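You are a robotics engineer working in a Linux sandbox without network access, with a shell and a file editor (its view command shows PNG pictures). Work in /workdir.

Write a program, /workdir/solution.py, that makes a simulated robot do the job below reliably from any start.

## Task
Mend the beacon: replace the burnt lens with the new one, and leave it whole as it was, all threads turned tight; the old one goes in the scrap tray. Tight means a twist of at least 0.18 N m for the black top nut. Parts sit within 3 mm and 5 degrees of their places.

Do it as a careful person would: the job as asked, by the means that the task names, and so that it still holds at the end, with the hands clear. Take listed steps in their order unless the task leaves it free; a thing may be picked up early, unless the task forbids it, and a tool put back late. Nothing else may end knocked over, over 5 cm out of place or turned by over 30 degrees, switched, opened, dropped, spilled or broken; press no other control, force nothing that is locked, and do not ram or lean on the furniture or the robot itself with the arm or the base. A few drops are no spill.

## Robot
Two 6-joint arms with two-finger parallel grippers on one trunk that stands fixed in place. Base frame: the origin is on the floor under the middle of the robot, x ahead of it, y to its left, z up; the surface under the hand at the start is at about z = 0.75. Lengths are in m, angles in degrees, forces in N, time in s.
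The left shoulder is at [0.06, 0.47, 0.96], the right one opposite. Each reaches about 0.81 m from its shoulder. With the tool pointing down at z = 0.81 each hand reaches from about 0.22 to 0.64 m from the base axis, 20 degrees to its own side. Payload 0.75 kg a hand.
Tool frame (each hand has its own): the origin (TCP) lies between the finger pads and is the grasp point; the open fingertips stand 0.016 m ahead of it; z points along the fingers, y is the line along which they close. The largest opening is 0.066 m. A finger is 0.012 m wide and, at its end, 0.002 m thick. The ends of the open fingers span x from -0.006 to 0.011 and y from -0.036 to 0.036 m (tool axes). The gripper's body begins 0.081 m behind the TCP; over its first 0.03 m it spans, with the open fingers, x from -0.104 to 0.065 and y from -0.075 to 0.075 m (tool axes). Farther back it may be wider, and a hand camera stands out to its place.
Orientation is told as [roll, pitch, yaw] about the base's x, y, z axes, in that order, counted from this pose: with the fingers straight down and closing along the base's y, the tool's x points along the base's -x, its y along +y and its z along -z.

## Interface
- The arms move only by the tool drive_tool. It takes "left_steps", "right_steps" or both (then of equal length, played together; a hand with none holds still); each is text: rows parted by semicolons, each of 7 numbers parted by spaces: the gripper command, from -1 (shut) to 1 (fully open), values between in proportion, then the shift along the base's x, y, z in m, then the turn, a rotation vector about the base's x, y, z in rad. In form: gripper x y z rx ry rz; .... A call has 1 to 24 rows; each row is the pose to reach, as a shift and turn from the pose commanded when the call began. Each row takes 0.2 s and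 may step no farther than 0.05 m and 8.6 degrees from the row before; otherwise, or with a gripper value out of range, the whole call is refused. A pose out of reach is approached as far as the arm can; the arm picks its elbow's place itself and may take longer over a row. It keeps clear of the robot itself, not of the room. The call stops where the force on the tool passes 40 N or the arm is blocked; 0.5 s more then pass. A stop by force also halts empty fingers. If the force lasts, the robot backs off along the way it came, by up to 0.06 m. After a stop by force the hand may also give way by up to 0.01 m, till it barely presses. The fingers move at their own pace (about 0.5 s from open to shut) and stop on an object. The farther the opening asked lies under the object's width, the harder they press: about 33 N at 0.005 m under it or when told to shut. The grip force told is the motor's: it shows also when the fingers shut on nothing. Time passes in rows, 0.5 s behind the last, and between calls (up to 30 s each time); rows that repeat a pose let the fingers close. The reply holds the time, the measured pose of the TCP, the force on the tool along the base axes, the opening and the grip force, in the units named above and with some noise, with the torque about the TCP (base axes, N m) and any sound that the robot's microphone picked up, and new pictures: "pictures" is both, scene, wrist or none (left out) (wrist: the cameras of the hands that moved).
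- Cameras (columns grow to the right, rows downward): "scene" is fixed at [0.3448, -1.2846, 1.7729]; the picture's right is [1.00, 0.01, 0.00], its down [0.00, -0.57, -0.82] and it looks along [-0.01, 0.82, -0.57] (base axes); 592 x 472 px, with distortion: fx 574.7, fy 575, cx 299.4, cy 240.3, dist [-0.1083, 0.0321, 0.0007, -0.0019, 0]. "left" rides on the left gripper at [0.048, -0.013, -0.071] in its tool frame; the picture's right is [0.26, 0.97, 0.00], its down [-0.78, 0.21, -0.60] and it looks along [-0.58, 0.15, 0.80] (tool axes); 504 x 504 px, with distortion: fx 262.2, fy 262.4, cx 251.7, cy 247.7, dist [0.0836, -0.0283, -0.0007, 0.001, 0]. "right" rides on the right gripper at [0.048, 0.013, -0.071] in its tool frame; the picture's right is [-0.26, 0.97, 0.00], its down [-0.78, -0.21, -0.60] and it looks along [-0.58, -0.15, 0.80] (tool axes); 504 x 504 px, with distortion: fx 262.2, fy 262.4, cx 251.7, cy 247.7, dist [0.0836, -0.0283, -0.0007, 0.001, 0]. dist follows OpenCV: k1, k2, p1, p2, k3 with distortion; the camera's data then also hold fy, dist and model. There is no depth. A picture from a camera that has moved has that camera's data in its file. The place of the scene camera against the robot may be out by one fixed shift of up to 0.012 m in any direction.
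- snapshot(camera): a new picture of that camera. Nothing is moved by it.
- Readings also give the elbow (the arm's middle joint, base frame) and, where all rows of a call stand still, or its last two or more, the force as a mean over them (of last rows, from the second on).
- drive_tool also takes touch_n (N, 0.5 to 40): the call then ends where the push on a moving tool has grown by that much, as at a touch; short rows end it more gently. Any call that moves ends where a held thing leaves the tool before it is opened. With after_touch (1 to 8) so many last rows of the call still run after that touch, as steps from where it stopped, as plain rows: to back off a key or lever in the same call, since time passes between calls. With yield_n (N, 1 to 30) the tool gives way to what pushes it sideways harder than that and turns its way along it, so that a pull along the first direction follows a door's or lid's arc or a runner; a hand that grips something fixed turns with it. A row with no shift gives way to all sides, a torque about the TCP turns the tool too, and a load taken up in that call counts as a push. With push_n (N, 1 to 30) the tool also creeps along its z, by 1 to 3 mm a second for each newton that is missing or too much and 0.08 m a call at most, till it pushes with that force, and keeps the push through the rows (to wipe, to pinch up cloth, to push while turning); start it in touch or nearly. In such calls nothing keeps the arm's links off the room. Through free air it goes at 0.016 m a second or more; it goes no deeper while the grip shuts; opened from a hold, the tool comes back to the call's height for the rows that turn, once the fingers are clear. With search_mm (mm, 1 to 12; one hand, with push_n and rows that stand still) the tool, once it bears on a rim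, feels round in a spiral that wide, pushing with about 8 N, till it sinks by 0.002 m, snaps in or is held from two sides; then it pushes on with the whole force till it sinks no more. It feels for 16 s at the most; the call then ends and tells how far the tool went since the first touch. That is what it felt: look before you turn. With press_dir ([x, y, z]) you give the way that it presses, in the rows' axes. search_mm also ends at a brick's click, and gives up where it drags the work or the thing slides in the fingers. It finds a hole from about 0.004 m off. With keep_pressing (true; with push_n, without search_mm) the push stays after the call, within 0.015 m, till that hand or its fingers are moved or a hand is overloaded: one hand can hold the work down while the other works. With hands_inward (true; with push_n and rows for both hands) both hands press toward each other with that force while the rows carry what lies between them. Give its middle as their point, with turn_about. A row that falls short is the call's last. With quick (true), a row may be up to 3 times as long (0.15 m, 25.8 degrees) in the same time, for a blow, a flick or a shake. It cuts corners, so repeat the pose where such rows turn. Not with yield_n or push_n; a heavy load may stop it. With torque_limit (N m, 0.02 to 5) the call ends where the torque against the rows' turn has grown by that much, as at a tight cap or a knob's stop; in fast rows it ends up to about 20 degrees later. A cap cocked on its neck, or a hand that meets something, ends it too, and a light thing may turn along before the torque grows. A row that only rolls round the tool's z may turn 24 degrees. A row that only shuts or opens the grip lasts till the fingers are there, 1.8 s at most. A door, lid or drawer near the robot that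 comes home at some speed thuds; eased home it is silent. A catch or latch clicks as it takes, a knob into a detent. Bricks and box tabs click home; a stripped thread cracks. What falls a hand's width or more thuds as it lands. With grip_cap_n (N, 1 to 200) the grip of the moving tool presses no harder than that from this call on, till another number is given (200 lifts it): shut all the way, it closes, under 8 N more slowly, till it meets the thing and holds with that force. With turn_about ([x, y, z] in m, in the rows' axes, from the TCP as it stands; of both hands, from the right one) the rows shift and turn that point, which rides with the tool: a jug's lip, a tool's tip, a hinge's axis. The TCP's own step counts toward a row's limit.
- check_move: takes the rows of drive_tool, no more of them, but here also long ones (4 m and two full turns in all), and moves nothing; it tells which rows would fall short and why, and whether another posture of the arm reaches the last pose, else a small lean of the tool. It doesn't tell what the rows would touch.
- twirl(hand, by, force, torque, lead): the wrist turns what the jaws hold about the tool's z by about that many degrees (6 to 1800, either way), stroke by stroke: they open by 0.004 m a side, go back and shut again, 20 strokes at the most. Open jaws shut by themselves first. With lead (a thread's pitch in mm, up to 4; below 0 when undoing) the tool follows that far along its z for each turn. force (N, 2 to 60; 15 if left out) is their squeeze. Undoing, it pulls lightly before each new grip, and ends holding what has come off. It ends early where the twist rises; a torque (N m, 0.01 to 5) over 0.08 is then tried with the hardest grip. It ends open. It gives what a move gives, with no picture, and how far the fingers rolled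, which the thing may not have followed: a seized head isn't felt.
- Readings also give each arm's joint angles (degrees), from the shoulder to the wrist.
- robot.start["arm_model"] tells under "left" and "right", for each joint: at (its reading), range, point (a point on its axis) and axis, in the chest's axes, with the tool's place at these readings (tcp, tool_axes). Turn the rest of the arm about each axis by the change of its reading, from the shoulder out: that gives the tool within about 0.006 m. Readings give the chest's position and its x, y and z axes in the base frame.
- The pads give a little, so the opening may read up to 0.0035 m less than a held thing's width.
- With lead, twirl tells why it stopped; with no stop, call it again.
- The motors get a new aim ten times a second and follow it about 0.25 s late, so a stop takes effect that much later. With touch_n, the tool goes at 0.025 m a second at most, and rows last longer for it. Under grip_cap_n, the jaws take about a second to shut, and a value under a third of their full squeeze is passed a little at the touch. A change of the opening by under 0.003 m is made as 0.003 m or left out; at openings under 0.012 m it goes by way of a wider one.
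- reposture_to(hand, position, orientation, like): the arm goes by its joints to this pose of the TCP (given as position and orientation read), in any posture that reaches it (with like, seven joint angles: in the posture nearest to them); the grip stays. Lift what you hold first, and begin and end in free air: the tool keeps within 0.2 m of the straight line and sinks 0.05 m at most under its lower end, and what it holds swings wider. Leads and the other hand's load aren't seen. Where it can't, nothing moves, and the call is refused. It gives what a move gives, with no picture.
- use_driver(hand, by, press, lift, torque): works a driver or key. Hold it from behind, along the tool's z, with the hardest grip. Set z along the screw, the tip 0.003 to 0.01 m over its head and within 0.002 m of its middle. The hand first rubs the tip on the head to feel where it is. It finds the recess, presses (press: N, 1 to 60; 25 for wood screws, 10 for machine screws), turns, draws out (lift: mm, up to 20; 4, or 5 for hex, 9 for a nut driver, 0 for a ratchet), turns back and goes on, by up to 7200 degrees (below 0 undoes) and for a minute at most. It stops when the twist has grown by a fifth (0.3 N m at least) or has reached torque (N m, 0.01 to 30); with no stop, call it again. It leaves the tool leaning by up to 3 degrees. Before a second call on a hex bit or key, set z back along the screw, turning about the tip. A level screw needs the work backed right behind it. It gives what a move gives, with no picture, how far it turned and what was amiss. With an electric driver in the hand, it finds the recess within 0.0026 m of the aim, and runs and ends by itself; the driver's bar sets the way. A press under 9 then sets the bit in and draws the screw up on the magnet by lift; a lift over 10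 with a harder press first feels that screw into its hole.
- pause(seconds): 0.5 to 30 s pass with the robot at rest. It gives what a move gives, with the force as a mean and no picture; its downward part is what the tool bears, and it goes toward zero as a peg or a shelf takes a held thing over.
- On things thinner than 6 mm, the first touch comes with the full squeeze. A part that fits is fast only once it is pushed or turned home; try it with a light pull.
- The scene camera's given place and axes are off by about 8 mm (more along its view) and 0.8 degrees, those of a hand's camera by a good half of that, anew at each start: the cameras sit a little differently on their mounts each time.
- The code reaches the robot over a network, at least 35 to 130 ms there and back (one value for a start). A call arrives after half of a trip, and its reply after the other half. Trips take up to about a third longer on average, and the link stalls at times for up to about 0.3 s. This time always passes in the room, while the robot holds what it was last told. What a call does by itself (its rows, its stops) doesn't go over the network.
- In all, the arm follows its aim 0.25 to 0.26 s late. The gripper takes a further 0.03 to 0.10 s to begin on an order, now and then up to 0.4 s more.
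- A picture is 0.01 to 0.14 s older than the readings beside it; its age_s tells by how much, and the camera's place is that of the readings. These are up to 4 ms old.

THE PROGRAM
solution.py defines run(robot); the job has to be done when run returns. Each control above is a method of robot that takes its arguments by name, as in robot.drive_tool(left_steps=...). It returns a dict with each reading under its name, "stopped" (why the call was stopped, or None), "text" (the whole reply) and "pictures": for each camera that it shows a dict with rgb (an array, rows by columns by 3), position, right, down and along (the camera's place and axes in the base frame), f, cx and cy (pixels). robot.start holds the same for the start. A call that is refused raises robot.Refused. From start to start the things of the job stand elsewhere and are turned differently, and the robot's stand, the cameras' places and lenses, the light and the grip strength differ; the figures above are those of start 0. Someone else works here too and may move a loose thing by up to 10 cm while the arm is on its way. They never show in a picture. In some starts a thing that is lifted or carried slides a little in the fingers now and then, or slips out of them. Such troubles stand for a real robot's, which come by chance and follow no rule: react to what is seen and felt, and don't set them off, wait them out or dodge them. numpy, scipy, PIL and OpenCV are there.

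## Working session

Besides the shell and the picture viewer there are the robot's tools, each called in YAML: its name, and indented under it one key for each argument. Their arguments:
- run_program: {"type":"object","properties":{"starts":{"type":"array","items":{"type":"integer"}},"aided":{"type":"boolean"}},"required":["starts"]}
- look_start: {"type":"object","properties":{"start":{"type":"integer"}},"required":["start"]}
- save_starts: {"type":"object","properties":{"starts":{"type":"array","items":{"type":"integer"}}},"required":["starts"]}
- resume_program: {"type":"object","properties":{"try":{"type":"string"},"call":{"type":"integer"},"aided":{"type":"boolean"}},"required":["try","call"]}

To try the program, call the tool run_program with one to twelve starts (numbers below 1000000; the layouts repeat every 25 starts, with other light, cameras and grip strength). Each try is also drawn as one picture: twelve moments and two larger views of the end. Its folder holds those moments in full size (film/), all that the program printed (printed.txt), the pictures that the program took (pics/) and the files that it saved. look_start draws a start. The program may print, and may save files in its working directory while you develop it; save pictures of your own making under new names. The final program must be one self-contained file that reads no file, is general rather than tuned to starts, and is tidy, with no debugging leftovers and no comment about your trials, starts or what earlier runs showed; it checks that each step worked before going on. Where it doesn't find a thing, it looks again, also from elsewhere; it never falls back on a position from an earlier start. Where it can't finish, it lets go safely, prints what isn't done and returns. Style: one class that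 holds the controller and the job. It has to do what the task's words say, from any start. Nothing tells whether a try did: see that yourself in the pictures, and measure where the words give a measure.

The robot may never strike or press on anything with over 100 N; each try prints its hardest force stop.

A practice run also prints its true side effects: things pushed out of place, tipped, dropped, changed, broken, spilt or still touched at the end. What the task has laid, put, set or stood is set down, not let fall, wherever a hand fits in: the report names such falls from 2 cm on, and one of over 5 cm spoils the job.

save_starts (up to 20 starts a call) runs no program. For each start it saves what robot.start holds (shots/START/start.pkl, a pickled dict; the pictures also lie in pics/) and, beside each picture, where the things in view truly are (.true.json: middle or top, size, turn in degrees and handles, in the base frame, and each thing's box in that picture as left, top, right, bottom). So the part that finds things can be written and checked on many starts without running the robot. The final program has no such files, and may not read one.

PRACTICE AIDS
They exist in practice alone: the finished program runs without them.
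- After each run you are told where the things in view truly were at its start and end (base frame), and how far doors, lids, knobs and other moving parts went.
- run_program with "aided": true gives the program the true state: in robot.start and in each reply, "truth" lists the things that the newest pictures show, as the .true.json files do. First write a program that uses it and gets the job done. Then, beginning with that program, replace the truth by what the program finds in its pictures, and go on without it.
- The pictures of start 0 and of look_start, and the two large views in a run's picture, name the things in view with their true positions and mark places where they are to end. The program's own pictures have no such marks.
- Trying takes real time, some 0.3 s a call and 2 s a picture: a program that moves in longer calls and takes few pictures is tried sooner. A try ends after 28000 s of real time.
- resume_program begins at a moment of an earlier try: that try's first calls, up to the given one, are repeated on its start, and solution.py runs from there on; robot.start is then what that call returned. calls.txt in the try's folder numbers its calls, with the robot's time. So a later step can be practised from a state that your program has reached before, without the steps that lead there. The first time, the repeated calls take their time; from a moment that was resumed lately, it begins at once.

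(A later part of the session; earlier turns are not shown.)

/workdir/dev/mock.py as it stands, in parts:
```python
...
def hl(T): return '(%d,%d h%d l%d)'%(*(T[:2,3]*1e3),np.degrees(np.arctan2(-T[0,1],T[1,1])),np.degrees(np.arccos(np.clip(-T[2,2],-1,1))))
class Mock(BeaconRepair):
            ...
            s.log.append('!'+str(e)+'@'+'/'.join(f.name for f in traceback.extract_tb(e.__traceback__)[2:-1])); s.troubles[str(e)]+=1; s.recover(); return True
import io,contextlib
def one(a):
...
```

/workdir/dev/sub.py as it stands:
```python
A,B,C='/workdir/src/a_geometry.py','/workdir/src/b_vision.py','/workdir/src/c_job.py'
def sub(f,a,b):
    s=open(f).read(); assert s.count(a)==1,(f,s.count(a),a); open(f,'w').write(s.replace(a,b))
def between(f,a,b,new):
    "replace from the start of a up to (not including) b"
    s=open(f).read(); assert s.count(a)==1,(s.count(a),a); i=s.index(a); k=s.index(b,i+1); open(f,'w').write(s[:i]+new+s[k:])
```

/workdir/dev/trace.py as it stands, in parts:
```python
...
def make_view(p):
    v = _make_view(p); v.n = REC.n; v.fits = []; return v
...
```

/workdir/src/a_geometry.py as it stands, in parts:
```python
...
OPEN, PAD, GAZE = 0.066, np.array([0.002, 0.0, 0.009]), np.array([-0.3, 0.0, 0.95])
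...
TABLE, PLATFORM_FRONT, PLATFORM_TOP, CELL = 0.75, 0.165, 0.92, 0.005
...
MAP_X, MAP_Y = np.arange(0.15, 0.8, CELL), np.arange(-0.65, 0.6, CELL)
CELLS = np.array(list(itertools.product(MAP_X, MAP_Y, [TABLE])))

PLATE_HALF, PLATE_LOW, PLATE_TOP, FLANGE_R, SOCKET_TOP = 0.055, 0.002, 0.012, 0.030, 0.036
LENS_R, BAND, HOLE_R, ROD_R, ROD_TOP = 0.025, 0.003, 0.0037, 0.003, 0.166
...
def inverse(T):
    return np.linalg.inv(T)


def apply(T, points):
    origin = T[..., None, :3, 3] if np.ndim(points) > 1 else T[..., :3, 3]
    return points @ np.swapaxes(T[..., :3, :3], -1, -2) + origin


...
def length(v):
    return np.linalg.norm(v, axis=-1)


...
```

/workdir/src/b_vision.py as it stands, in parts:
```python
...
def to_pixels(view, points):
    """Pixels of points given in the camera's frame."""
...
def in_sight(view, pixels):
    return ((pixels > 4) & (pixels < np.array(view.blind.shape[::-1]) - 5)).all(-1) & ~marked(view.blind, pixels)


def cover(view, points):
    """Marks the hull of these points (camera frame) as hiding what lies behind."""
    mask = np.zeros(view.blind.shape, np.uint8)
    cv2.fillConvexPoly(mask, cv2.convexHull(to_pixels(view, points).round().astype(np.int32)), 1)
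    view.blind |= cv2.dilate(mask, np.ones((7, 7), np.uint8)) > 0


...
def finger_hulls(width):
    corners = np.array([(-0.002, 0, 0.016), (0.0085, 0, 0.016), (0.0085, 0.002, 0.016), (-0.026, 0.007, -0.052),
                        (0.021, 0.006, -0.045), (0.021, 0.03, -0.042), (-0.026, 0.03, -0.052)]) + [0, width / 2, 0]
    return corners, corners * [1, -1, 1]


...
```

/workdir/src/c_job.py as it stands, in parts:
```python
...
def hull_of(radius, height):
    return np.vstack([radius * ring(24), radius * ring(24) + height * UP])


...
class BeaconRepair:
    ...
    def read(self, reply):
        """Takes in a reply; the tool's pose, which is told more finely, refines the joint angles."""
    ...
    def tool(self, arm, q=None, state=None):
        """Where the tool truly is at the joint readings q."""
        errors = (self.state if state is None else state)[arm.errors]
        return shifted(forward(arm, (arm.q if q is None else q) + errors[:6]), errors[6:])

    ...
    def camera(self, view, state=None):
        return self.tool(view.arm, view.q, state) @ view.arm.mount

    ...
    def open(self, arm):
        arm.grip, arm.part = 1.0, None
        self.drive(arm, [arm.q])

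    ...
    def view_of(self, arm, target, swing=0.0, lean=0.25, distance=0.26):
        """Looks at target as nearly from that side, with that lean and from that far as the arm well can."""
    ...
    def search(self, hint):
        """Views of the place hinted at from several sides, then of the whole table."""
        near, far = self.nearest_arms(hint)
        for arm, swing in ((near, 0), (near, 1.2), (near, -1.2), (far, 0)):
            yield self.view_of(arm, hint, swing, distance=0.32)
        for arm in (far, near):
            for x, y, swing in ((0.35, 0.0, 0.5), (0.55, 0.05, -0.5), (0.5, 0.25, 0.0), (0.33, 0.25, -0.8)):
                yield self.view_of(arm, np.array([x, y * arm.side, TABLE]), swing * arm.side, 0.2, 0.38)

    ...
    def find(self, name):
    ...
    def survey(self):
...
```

```bash
cd /workdir && cat src/b_vision.py; cat build.sh
```

```text
# ---- pictures

def make_view(picture):
    u, _, vt = np.linalg.svd(np.array([picture[k] for k in ("right", "down", "along")], float).T)
    image = cv2.GaussianBlur(np.asarray(picture["rgb"], np.float32), (0, 0), 0.7)
    return SimpleNamespace(T=pose(u @ vt, picture["position"]), f=np.array([picture["f"], picture["fy"]]),
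                           centre=np.array([picture["cx"], picture["cy"]]), dist=np.array(picture["dist"], float),
                           image=image, masks=colour_masks(image), blind=np.zeros(image.shape[:2], bool))


def colour_masks(image):
    """Which pixels may be of each colour, judged against the table's wood so that the light doesn't matter."""
    r, g, b = np.moveaxis(image, -1, 0)
    warm = (r > 1.3 * b) & (r < 2.6 * b) & (g > 1.1 * b) & (r > 1.05 * g) & (r < 1.7 * g) & (g > 50)
    wood = np.median(image[warm], 0) if warm.mean() > 0.01 else np.array([200, 160, 115])
    r, g, b = np.moveaxis(np.log((image + 6) / (wood + 6)), -1, 0)
    red, yellow, light = r - g, g - b, (r + g + b) / 3
    neutral = (abs(red + 0.24) < 0.15) & (abs(yellow + 0.34) < 0.16)
    sooty = (abs(red + 0.1) < 0.3) & (yellow < 0.2) & (light < -0.85)
    return np.array([(abs(red) < 0.09) & (abs(yellow) < 0.12) & (light > -0.8),
                     (red < -0.35) & (yellow > -0.05),
                     (red > 0.3) & (yellow < np.where(red > 0.55, 0.3, 0.13)),
                     (red > 0.12) & (red < 0.55) & (yellow > 0.14) & (light > -1.15),
                     (red > 0.1) & (red < np.where(light < -1.2, 0.6, 0.36)) & (yellow < 0.3) & (light < -0.65),
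                     neutral & (light > -0.55),
                     neutral & (light > -0.85) & (light < 0.05),
                     sooty | (red < 0) & (yellow < -0.15) & (light < -0.6),
                     sooty | (red < 0) & (red > -0.45) & (yellow < -0.15)])


def to_pixels(view, points):
    """Pixels of points given in the camera's frame."""
    a, b = np.moveaxis((points[..., :2] / np.maximum(points[..., 2:], 1e-3)).clip(-1.8, 1.8), -1, 0)
    k1, k2, p1, p2, k3 = view.dist
    r2 = np.minimum(a * a + b * b, 2.2)
    g = 1 + r2 * (k1 + r2 * (k2 + r2 * k3))
    return np.stack([a * g + 2 * p1 * a * b + p2 * (r2 + 2 * a * a),
                     b * g + 2 * p2 * a * b + p1 * (r2 + 2 * b * b)], -1) * view.f + view.centre


def colours(view, pixels):
    flat = pixels.reshape(len(pixels), -1, 2).astype(np.float32)
    out = cv2.remap(view.image, flat[..., 0], flat[..., 1], cv2.INTER_LINEAR, borderMode=cv2.BORDER_REPLICATE)
    return out.reshape(*pixels.shape[:-1], 3)


def marked(mask, pixels):
    x, y = np.moveaxis(pixels.round().astype(int), -1, 0)
    return mask[y.clip(0, mask.shape[0] - 1), x.clip(0, mask.shape[1] - 1)]


def in_sight(view, pixels):
    return ((pixels > 4) & (pixels < np.array(view.blind.shape[::-1]) - 5)).all(-1) & ~marked(view.blind, pixels)


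def cover(view, points):
    """Marks the hull of these points (camera frame) as hiding what lies behind."""
    mask = np.zeros(view.blind.shape, np.uint8)
    cv2.fillConvexPoly(mask, cv2.convexHull(to_pixels(view, points).round().astype(np.int32)), 1)
    view.blind |= cv2.dilate(mask, np.ones((7, 7), np.uint8)) > 0


# ---- what the things look like; each stands on its own frame's origin

def seat_height(stack):
    return SOCKET_TOP + sum(HEIGHT[name] for name in stack)


def skin(name, stack):
    """Patches of a thing's surface, each as points, their normals and its colour."""
    def wall(r, middle, colour):
        out = np.vstack([ring(20)] * 2)
        return r * out + np.repeat([middle - 0.004, middle + 0.004], 20)[:, None] * UP, out, colour

    def ends(r, low, high, colour):
        points = np.vstack([k * r * ring(8) + z * UP for z in (low, high) for k in (0.5, 0.8)])
        return points, np.repeat([-UP, UP], 16, 0), colour

    if name == "beacon":
        plate = 0.046 * ring(20) + PLATE_TOP * UP, unit(ring(20) + 0.6 * UP), GREY
        return [plate] + [wall(LENS_R, seat_height(stack[:i]) + HEIGHT[part] / 2, PAINT[part])
                          for i, part in enumerate(stack) if part in ("green", "new", "red")]
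    if name == "tray":
        points = grid(*[np.linspace(-0.052, 0.052, 5)] * 2, [HEIGHT[name] / 2])
        return [(points, 0 * points + UP, RED)]
    if name == "nut":
        parts = wall(NUT_R, 0.0165, BLACK), wall(NECK_R, 0.0055, BLACK), ends(NUT_R, NECK_H, HEIGHT[name], BLACK)
        return [(np.vstack([p[0] for p in parts]), np.vstack([p[1] for p in parts]), BLACK)]
    if name in ("sounder", "dish"):
        return [ends(RADIUS[name], 0, HEIGHT[name], PAINT[name])]
    return [wall(LENS_R, HEIGHT[name] / 2, PAINT[name]), ends(LENS_R, 0, HEIGHT[name], PLAIN)]


def likeness(view, name, stack, poses):
    """How well the colours agree with the thing at each pose (thing to camera), with other colours around it."""
    halo = 1.3 * np.hypot(RADIUS[name] * (1.4 if name == "tray" else 1), HEIGHT[name] / 2) * ring(16)
    pixels = to_pixels(view, apply(poses, HEIGHT[name] / 2 * UP)[:, None] + halo)
    counts = [(in_sight(view, pixels), ~marked(view.masks[PAINT[name]], pixels))]
    for points, normals, colour in skin(name, stack):
        points = apply(poses, points)
        facing = (normals @ np.swapaxes(poses[:, :3, :3], 1, 2) * unit(points)).sum(-1)
        pixels = to_pixels(view, points)
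        seen = in_sight(view, pixels) & (facing < (-0.5 if colour in (BLACK, PLAIN) else -0.2))
        counts.append((seen, marked(view.masks[colour], pixels)))
    return np.min([((seen & right).sum(1) + 0.6) / (seen.sum(1) + 1) for seen, right in counts], 0)


def attitudes(name, step=20):
    """The ways a thing may stand or lie on the table."""
    if name in ("beacon", "tray", "dish"):
        return yawed(np.radians(np.arange(0, 90, 90 if name == "dish" else 15)))
    lying = yawed(np.radians(np.arange(0, 360 if name == "nut" else 180, step))) @ pitched(np.pi / 2)
    return np.concatenate([pitched(np.array([0, np.pi] if name == "nut" else [0])), lying])


# Outlines are rows of point (3), tangent (3), outward direction (3) and the kind of contrast there.

def edge(points, tangent, outward, kind):
    out = np.empty((len(points), 10))
    out[:, :3], out[:, 3:6], out[:, 6:9], out[:, 9] = points, tangent, outward, kind
    return out


def circle(r, z, kind, n=48):
    return edge(r * ring(n) + z * UP, np.cross(UP, ring(n)), ring(n), kind)


def facing_side(rows, eye):
    return (unit(eye - rows[:, :3]) * rows[:, 6:9]).sum(1)


def near_rim(r, z, eye, outward, kind):
    rows = circle(r, z, kind)
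    rows = rows[facing_side(rows, eye) > 0.08]
    rows[:, 6:9] = outward * UP
    return rows


def far_rim(r, z, eye, kind):
    rows = circle(r, z, kind)
    return rows[facing_side(rows, eye) < -0.05]


def flanks(r, low, high, eye, kind, n=6):
    reach = np.hypot(*eye[:2])
    a = np.repeat(np.arctan2(eye[1], eye[0]) + np.array([-1, 1]) * np.arccos(r / max(reach, r)), n)
    out = np.c_[np.cos(a), np.sin(a), 0 * a]
    rows = edge(r * out + np.tile(np.linspace(low, high, n), 2)[:, None] * UP, UP, out, kind)
    return rows if reach > 1.1 * r else rows[:0]


def square(half, low, high, eye, kind):
    sides = []
    for out in ring(4):
        along = np.cross(UP, out)
        points = half * (out + np.linspace(-0.84, 0.84, 16)[:, None] * along)
        sides.append(edge(points + (low if eye @ out > half else high) * UP, along, out, kind))
    return np.vstack(sides)


def drum(r, low, high, eye, kind, band=0.0):
    """A cylinder's silhouette; of one with black ends, the edges of its coloured wall where that shows."""
    rows = [flanks(r, low + 0.003, high - 0.003, eye, ANY if band else kind, 4)] * bool(length(eye[:2]) > abs(eye[2]))
    for z, outward in ((low, -1), (high, 1)):
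        face_shows = (eye[2] - z) * outward > 0
        if face_shows:
            rows += [far_rim(r, z, eye, kind)] + [circle(HOLE_R, z, ANY, 12)] * bool(r == LENS_R and length(eye) < 0.2)
        if band or not face_shows:
            rows.append(near_rim(r, z - outward * band, eye, outward, BRIGHT if band else kind))
    return np.vstack(rows)


def unhidden(edges, eye, cylinders, behind=0):
    """The edge points with none of the cylinders (radius, low, high) before them or, if asked, behind them."""
    p = edges[:, :3]
    d = eye - p
    dz = np.where(abs(d[:, 2]) < 1e-9, 1e-9, d[:, 2])
    nearest = -(p[:, :2] * d[:, :2]).sum(1) / ((d[:, :2] ** 2).sum(1) + 1e-12)
    free = np.ones(len(p), bool)
    for r, low, high in cylinders:
        a, b = (low + 3e-4 - p[:, 2]) / dz, (high - 3e-4 - p[:, 2]) / dz
        first, last = np.maximum(np.minimum(a, b), -behind), np.minimum(np.maximum(a, b), 1)
        passes = length(p[:, :2] + np.clip(nearest, first, last)[:, None] * d[:, :2])
        own = (abs(length(p[:, :2]) - r) < 1e-3) & (p[:, 2] > low - 1e-3) & (p[:, 2] < high + 1e-3)
        free &= (last <= first) | (passes > np.where(own, r - 2e-4, r + 1e-3))
    return edges[free]


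def outline(name, stack, eye):
    """The edges that a thing shows to an eye at this place in its own frame."""
    top = HEIGHT[name]
    if name == "tray":
        return square(TRAY_HALF, 0, top, eye, REDDER)
    if name == "dish":
        return circle(RADIUS[name], top, COOL)
    if name == "nut":
        solids = (NUT_R, NECK_H, top), (NECK_R, 0, NECK_H)
        return unhidden(np.vstack([drum(*solid, eye, DARK) for solid in solids]), eye, solids, behind=1)
    if name == "sounder":
        return drum(LENS_R, 0, top, eye, PALE)
    if name != "beacon":
        return drum(LENS_R, 0, top, eye, DARK, band=0 if name == "burnt" else BAND)
    top = seat_height(stack[:4])
    edges = [square(PLATE_HALF, PLATE_LOW, PLATE_TOP, eye, COOL), circle(FLANGE_R, PLATE_TOP, DARK),
             flanks(LENS_R, SOCKET_TOP + 0.004, top - 0.004, eye, ANY, 10)]
    if "sounder" in stack:
        edges += [far_rim(LENS_R, top, eye, PALE), near_rim(LENS_R, top - HEIGHT["sounder"], eye, -1, BRIGHT)]
    else:
        edges += [far_rim(LENS_R, top, eye, DARK), near_rim(LENS_R, top - BAND, eye, 1, BRIGHT)]
    cap = (NUT_R, top + NECK_H, ROD_TOP + 0.018) if "nut" in stack else (ROD_R, top, ROD_TOP)
    return unhidden(np.vstack(edges), eye, [(LENS_R, PLATE_TOP, top), cap])


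def finger_outline(width):
    """The straight edges that both fingers show to their hand's camera, in the tool frame."""
    lines = (((-0.00155, 0.0, 0.016), (-0.364, 0.101, -1), np.linspace(0.002, 0.060, 20), (-1, -1, 0)),
             ((-0.00155, 0.0, 0.016), (1, 0, 0), np.linspace(0.002, 0.0077, 6), (0, -1, 1)),
             ((0.00816, 0.00203, 0.016), (0.203, 0.430, -1), np.linspace(0.003, 0.036, 14), (1, 1, 1)))
    return np.vstack([edge((start + steps[:, None] * along + [0, width / 2, 0]) * side, along * side, out * side, DARK)
                      for side in np.array([[1, 1, 1], [1, -1, 1]]) for start, along, steps, out in lines])


def finger_hulls(width):
    corners = np.array([(-0.002, 0, 0.016), (0.0085, 0, 0.016), (0.0085, 0.002, 0.016), (-0.026, 0.007, -0.052),
                        (0.021, 0.006, -0.045), (0.021, 0.03, -0.042), (-0.026, 0.03, -0.052)]) + [0, width / 2, 0]
    return corners, corners * [1, -1, 1]


# ---- fitting outlines to a picture

def project(view, T, edges):
    """Pixels and outward normals of edges; T leads from their frame to the camera's."""
    at, ahead, outside = (to_pixels(view, apply(T, edges[:, :3] + 1e-4 * d)) for d in (0, edges[:, 3:6], edges[:, 6:9]))
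    normals = unit((ahead - at)[:, ::-1] * [1, -1])
    return at, normals * np.sign(((outside - at) * normals).sum(1))[:, None]


def contrast(inside, outside, kind):
    a, b = inside.mean(-1), outside.mean(-1)
    level, step = (a + b) / 2 + 25, inside - outside
    tint = inside / (a[..., None] + 25) - outside / (b[..., None] + 25)
    return np.choose(kind.astype(int), [(b - a) / level, (a - b) / level, tint[..., 2] - tint[..., 0],
                                        step[..., 2] / level, 0.5 * (tint[..., 0] - tint[..., 1]),
                                        np.sqrt((step ** 2).mean(-1)) / level])


def find_edges(view, at, normals, kind, reach):
    """How far along each normal the matching edge lies, and how clear it is."""
    s = np.arange(-reach - 2, reach + 2.01, 0.5)
    line = at[:, None] + s[:, None] * normals[:, None]
    across = (normals[:, ::-1] * [1, -1])[:, None]
    profile = sum(colours(view, line + k * across) for k in (-1, 0, 1)) / 3
    g, s = contrast(profile[:, :-4], profile[:, 4:], kind[:, None]), s[2:-2]
    peaks = np.zeros_like(g)
    peaks[:, 1:-1] = np.where((g[:, 1:-1] >= g[:, :-2]) & (g[:, 1:-1] > g[:, 2:]), g[:, 1:-1], 0)
    best = np.argmax(np.minimum(peaks, 0.25 + 0.1 * peaks) * np.exp(-0.5 * (s / reach) ** 2), 1)
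    rows = np.arange(len(at))
    near = profile[rows[:, None], (best[:, None] + np.arange(-3, 8)).clip(0, profile.shape[1] - 1)]
    step = near[:, -1] - near[:, 0]
    share = (((near - near[:, :1]) * step[:, None]).sum(-1) / ((step ** 2).sum(-1)[:, None] + 1e-6)).clip(0, 1)
    return s[best] + 2.75 - 0.5 * share.sum(1), peaks[rows, best]


def fit(view, edges_from, T, spread, reaches=(10, 8, 5, 3, 2, 2)):
    """Moves the pose T (thing to camera), within spread, till the outline lies on the picture's edges."""
    x, prior = np.zeros(6), np.diag(np.asarray(spread, float) ** -2)
    for reach in reaches:
        now = T @ nudge(x)
        edges = edges_from(inverse(now)[:3, 3])
        at, normals = project(view, now, edges)
        seen = in_sight(view, at)
        if seen.sum() < 12:
            return SimpleNamespace(T=T, score=0.0, share=0.0)
        edges, at, normals = edges[seen], at[seen], normals[seen]
        offset, clear = find_edges(view, at, normals, edges[:, 9], reach)
        found, trust = at + offset[:, None] * normals, np.clip(clear / 0.12, 0, 1) * (clear > 0.03)
        miss, J = jacobian(lambda x: ((to_pixels(view, apply(T @ nudge(x), edges[:, :3])) - found) * normals).sum(1), x)
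        step = np.zeros(6)
        for i in range(6):
            weight = 4 * trust / (1 + ((miss + J @ step) / max(0.6, reach * 0.6 ** (i + 1))) ** 2) ** 2
            information = J.T @ (J * weight[:, None])
            step = -np.linalg.solve(information + prior, J.T @ (weight * miss) + prior @ x)
        x = x + step
    good = (abs(miss + J @ step) < 1.2) & (trust > 0.3)
    return SimpleNamespace(T=T @ nudge(x), score=good.mean(), share=seen.mean(), edges=edges, good=good,
                           covariance=np.linalg.inv(information + prior))


def best_shift(view, T, edges, shifts):
    """Of the shifts (camera frame), the one that lays the edges best on the picture."""
    normals = 2.0 * project(view, T, edges)[1][:, None]
    at = to_pixels(view, apply(T, edges[:, :3])[:, None] + shifts)
    merit = contrast(colours(view, at - normals), colours(view, at + normals), edges[:, 9:]).clip(-0.1, 0.3)
    return shifts[np.where(in_sight(view, at), merit, 0.05).mean(0).argmax()]


def measure(view, name, stack, T, span, tilt=0.1):
    """Fits a thing that shows within span pixels of where the pose T (thing to camera) has it."""
    edges = outline(name, stack, inverse(T)[:3, 3])
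    middle = apply(T, edges[:, :3].mean(0))
    steps = np.arange(-span, span + 1, 2.0) * middle[2] / view.f[0]
    flat = grid(steps, steps, [0])
    seen = middle + best_shift(view, T, edges, np.vstack([(middle + flat) * k - middle for k in (0.93, 1, 1.07)]))
    T = pose(turn(np.cross(unit(middle), unit(seen)))) @ shifted(T, unit(middle) * (length(seen) - length(middle)))
    spread = [0.02] * 3 + [tilt, tilt, 0.15 if name in ("beacon", "tray") else 1e-4]
    return fit(view, lambda eye: outline(name, stack, eye), T, spread, (8, 6, 4, 3, 2, 2))


def follow(view, name, T):
    """Fits a held part, which is where it was unless another pose fits plainly better."""
    kept = fit(view, lambda eye: outline(name, [], eye), T, [0.003] * 3 + [0.05, 0.05, 1e-4], (4, 3, 2, 2))
    slid = measure(view, name, [], T, 16)
    return slid if slid.score > kept.score + 0.08 else kept


def detect(view, name, stack, to_camera, spots):
    """The best fit of a thing at any of these spots on the table, or None."""
    middle = HEIGHT[name] / 2 * UP
    spots = spots + middle
    pixels = to_pixels(view, apply(to_camera, spots))
    painted = view.masks[[patch[2] for patch in skin(name, stack)]].any(0)
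    painted = ndimage.maximum_filter(painted, 31 if name == "beacon" else 5)
    spots = spots[in_sight(view, pixels) & marked(painted, pixels)]
    if not len(spots):
        return None
    poses = np.array([to_camera @ pose(R, spots - R @ middle) for R in attitudes(name)])
    merit, fits = np.array([likeness(view, name, stack, T) for T in poses]), []
    for _ in range(4):
        near = length(spots - spots[merit.max(0).argmax()]) < 0.025
        local = np.where(near, merit, 0)
        for i in np.argsort(-local.max(1))[:6]:
            if local[i].max() > max(0.5, local.max() - 0.25):
                fits.append(measure(view, name, stack, poses[i, local[i].argmax()], 6, tilt=0.15))
        merit[:, near] = 0
    for found in fits:
        height = apply(inverse(to_camera) @ found.T, middle)[2] - TABLE - middle[2]
        found.merit = found.score * likeness(view, name, stack, found.T[None])[0] * (found.share > 0.6) \
            * (-0.045 < height < 0.07)
    return max((found for found in fits if found.merit > 0.45), key=lambda found: found.merit, default=None)


#!/bin/sh
# build.sh final | build.sh [mode]   (modes: dev/mode_*.py)
cd /workdir
cat src/a_geometry.py > solution.py; printf '\n\n' >> solution.py; cat src/b_vision.py src/c_job.py >> solution.py
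[ "$1" = final ] || cat dev/trace.py dev/mode_${1:-full}.py >> solution.py
python -m py_compile solution.py && awk 'length>120{print FILENAME": "FNR": "length}' src/*.py
```

```bash
cd /workdir && cat > /tmp/cov.py <<'E'
import sys
src=open('/workdir/dev/mock.py').read().split("import io,contextlib")[0]
exec(src)
def coverage(n,targets):
    j=Mock(n,0); j.survey(); j.find('tray'); 
    tot=np.zeros(len(CELLS)); out=[]
    for arm in j.arms:
        v0=make_view(j.robot.start['pictures'][arm.hand])
        for hull in finger_hulls(OPEN): cover(v0,apply(inverse(arm.mount),hull))
        for x,y,sw in targets:
            v=j.view_of(arm,np.array([x,y*arm.side,TABLE]),sw*arm.side,0.2,0.38)
            P=apply(inverse(j.camera(v)),CELLS[:,None]+hull_of(.028,.032)[::4])
            px=to_pixels(v0,P)
            ok=in_sight(v0,px).all(1)&(length(P[:,0])<.55)
            # hidden by the beacon
            eye=j.camera(v)[:3,3]; b=j.state[18:21]
            d=eye-CELLS; t=(((b-CELLS)[:,:2]*d[:,:2]).sum(1)/((d[:,:2]**2).sum(1)+1e-9)).clip(0,.16/d[:,2])
            ok&=length((CELLS+t[:,None]*d-b)[:,:2])>.04
            tot+=ok; out.append(hl(j.tool(arm))+'z%d'%(j.tool(arm)[2,3]*1e3))
    print(n,out)
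    im=tot.reshape(len(MAP_X),len(MAP_Y))[::-1,::-1]
    pal=np.array([[0,0,255],[0,160,255],[0,255,255],[0,200,0],[200,200,0],[255,100,0]],np.uint8)
    im=pal[im.clip(0,5).astype(int)].copy(); im[~STATIC[::-1,::-1]]//=3
    return cv2.resize(im,None,fx=2,fy=2,interpolation=0)
old=((0.35, 0.0, 0.5), (0.55, 0.05, -0.5), (0.5, 0.25, 0.0), (0.33, 0.25, -0.8))
new=eval(sys.argv[1])
cv2.imwrite('/workdir/v/cov.png',np.vstack([np.hstack([coverage(n,t) for t in (old,new)]) for n in (10,3)]))
E
python3 /tmp/cov.py "old+((0.24,0.05,-0.4),)"
```

```text
10 ['(249,72 h-29 l11)z1021', '(452,195 h-52 l22)z991', '(380,283 h-9 l11)z1021', '(295,369 h-67 l11)z1021', '(249,-71 h29 l11)z1022', '(452,-194 h52 l22)z992', '(395,-315 h26 l11)z1022', '(331,-373 h84 l11)z1022']
10 ['(249,72 h-29 l11)z1021', '(452,195 h-52 l22)z991', '(380,283 h-9 l11)z1021', '(295,369 h-67 l11)z1021', '(252,173 h-89 l11)z1021', '(249,-71 h29 l11)z1022', '(452,-194 h52 l22)z992', '(395,-315 h26 l11)z1022', '(331,-373 h84 l11)z1022', '(251,-172 h89 l11)z1022']
3 ['(250,71 h-29 l11)z1021', '(484,153 h-52 l11)z1021', '(396,315 h-26 l11)z1021', '(331,372 h-84 l11)z1021', '(249,-72 h29 l11)z1022', '(484,-154 h52 l11)z1022', '(396,-316 h26 l11)z1022', '(332,-373 h84 l11)z1022']
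3 ['(250,71 h-29 l11)z1021', '(484,153 h-52 l11)z1021', '(396,315 h-26 l11)z1021', '(331,372 h-84 l11)z1021', '(251,172 h-89 l11)z1021', '(249,-72 h29 l11)z1022', '(484,-154 h52 l11)z1022', '(396,-316 h26 l11)z1022', '(332,-373 h84 l11)z1022', '(252,-172 h89 l11)z1022']
```

View /workdir/v/cov.png

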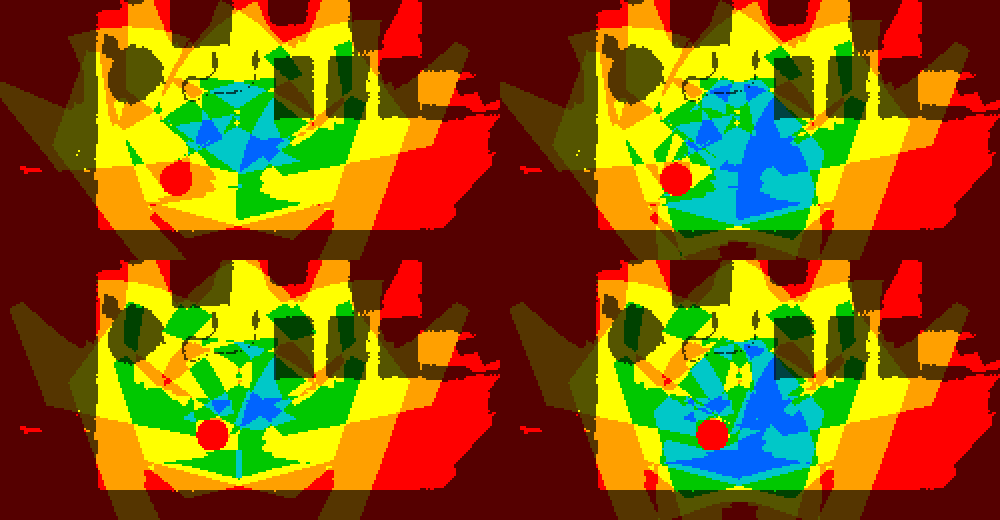

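```bash
cd /workdir && python3 - <<'E'
exec(open('dev/sub.py').read())
sub(C,'''            for x, y, swing in ((0.35, 0.0, 0.5), (0.55, 0.05, -0.5), (0.5, 0.25, 0.0), (0.33, 0.25, -0.8)):
''','''            for x, y, swing in LOOKOUTS:
''')
sub(A,'''CELLS = np.array(list(itertools.product(MAP_X, MAP_Y, [TABLE])))
''','''CELLS = np.array(list(itertools.product(MAP_X, MAP_Y, [TABLE])))
LOOKOUTS = (0.24, 0.05, -0.4), (0.35, 0.0, 0.5), (0.55, 0.05, -0.5), (0.5, 0.25, 0.0), (0.33, 0.25, -0.8)
''')
E
V=1 python3 dev/mock.py 7:3 | cut -c1-1500
```

```text
7:3 FAIL picks 6 rows 1310 cpu 16 {} ['strokes r 72 l20', 'DROP0'] {'!no grip serves to move the new lens@': 6}
    strokes r 72 l20 nut:r(499,-86 h45 l10) >(428,-191 h45 l9) sounder:r(500,-85 h45 l19) >(389,-10 h44 l20) red:r(501,-84 h45 l10) >(370,-149 h45 l9) burnt:r(501,-84 h45 l10) >(415,-323 h22 l9) new:l(507,27 h-65 l19) >(389,70 h-45 l19) new:r(389,68 h67 l19) DROP0 !drop@shift !no grip serves to move the new lens@ !no grip serves to move the new lens@ !no grip serves to move the new lens@ !no grip serves to move the new lens@ !no grip serves to move the new lens@ !no grip serves to move the new lens@
```

```bash
cd /workdir && ./build.sh final && wc solution.py && grep -n -i -E "truth|debug|start [0-9]|trial|open\(|imwrite|pickle|TODO" solution.py | head; python3 - <<'E'
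import ast,re
src=open('/workdir/solution.py').read(); t=ast.parse(src)
names=[n.name for n in ast.walk(t) if isinstance(n,ast.FunctionDef)]
consts=[x.id for n in t.body if isinstance(n,ast.Assign) for tg in n.targets for x in ast.walk(tg) if isinstance(x,ast.Name)]
print([n for n in names+consts if len(re.findall(r'\b'+n+r'\b',src))<2])
E
python3 dev/mock.py 0 3 10:1 | cut -c1-250
```

```text
 1514  9378 76671 solution.py
740:    def open(self, arm):
1242:        self.open(arm)
1362:            self.open(arm)
1471:                self.open(arm)
['__init__']
3 ok picks 8 rows 1564 cpu 11 {} ['strokes l 135 l0', 'strokes l 135 l0'] {}
0 ok picks 8 rows 1669 cpu 12 {} ['strokes r 72 l20', 'strokes r 72 l20'] {}
10:1 ok picks 10 rows 2373 cpu 18 {} ['strokes l 135 l0', 'DROP0'] {}
```

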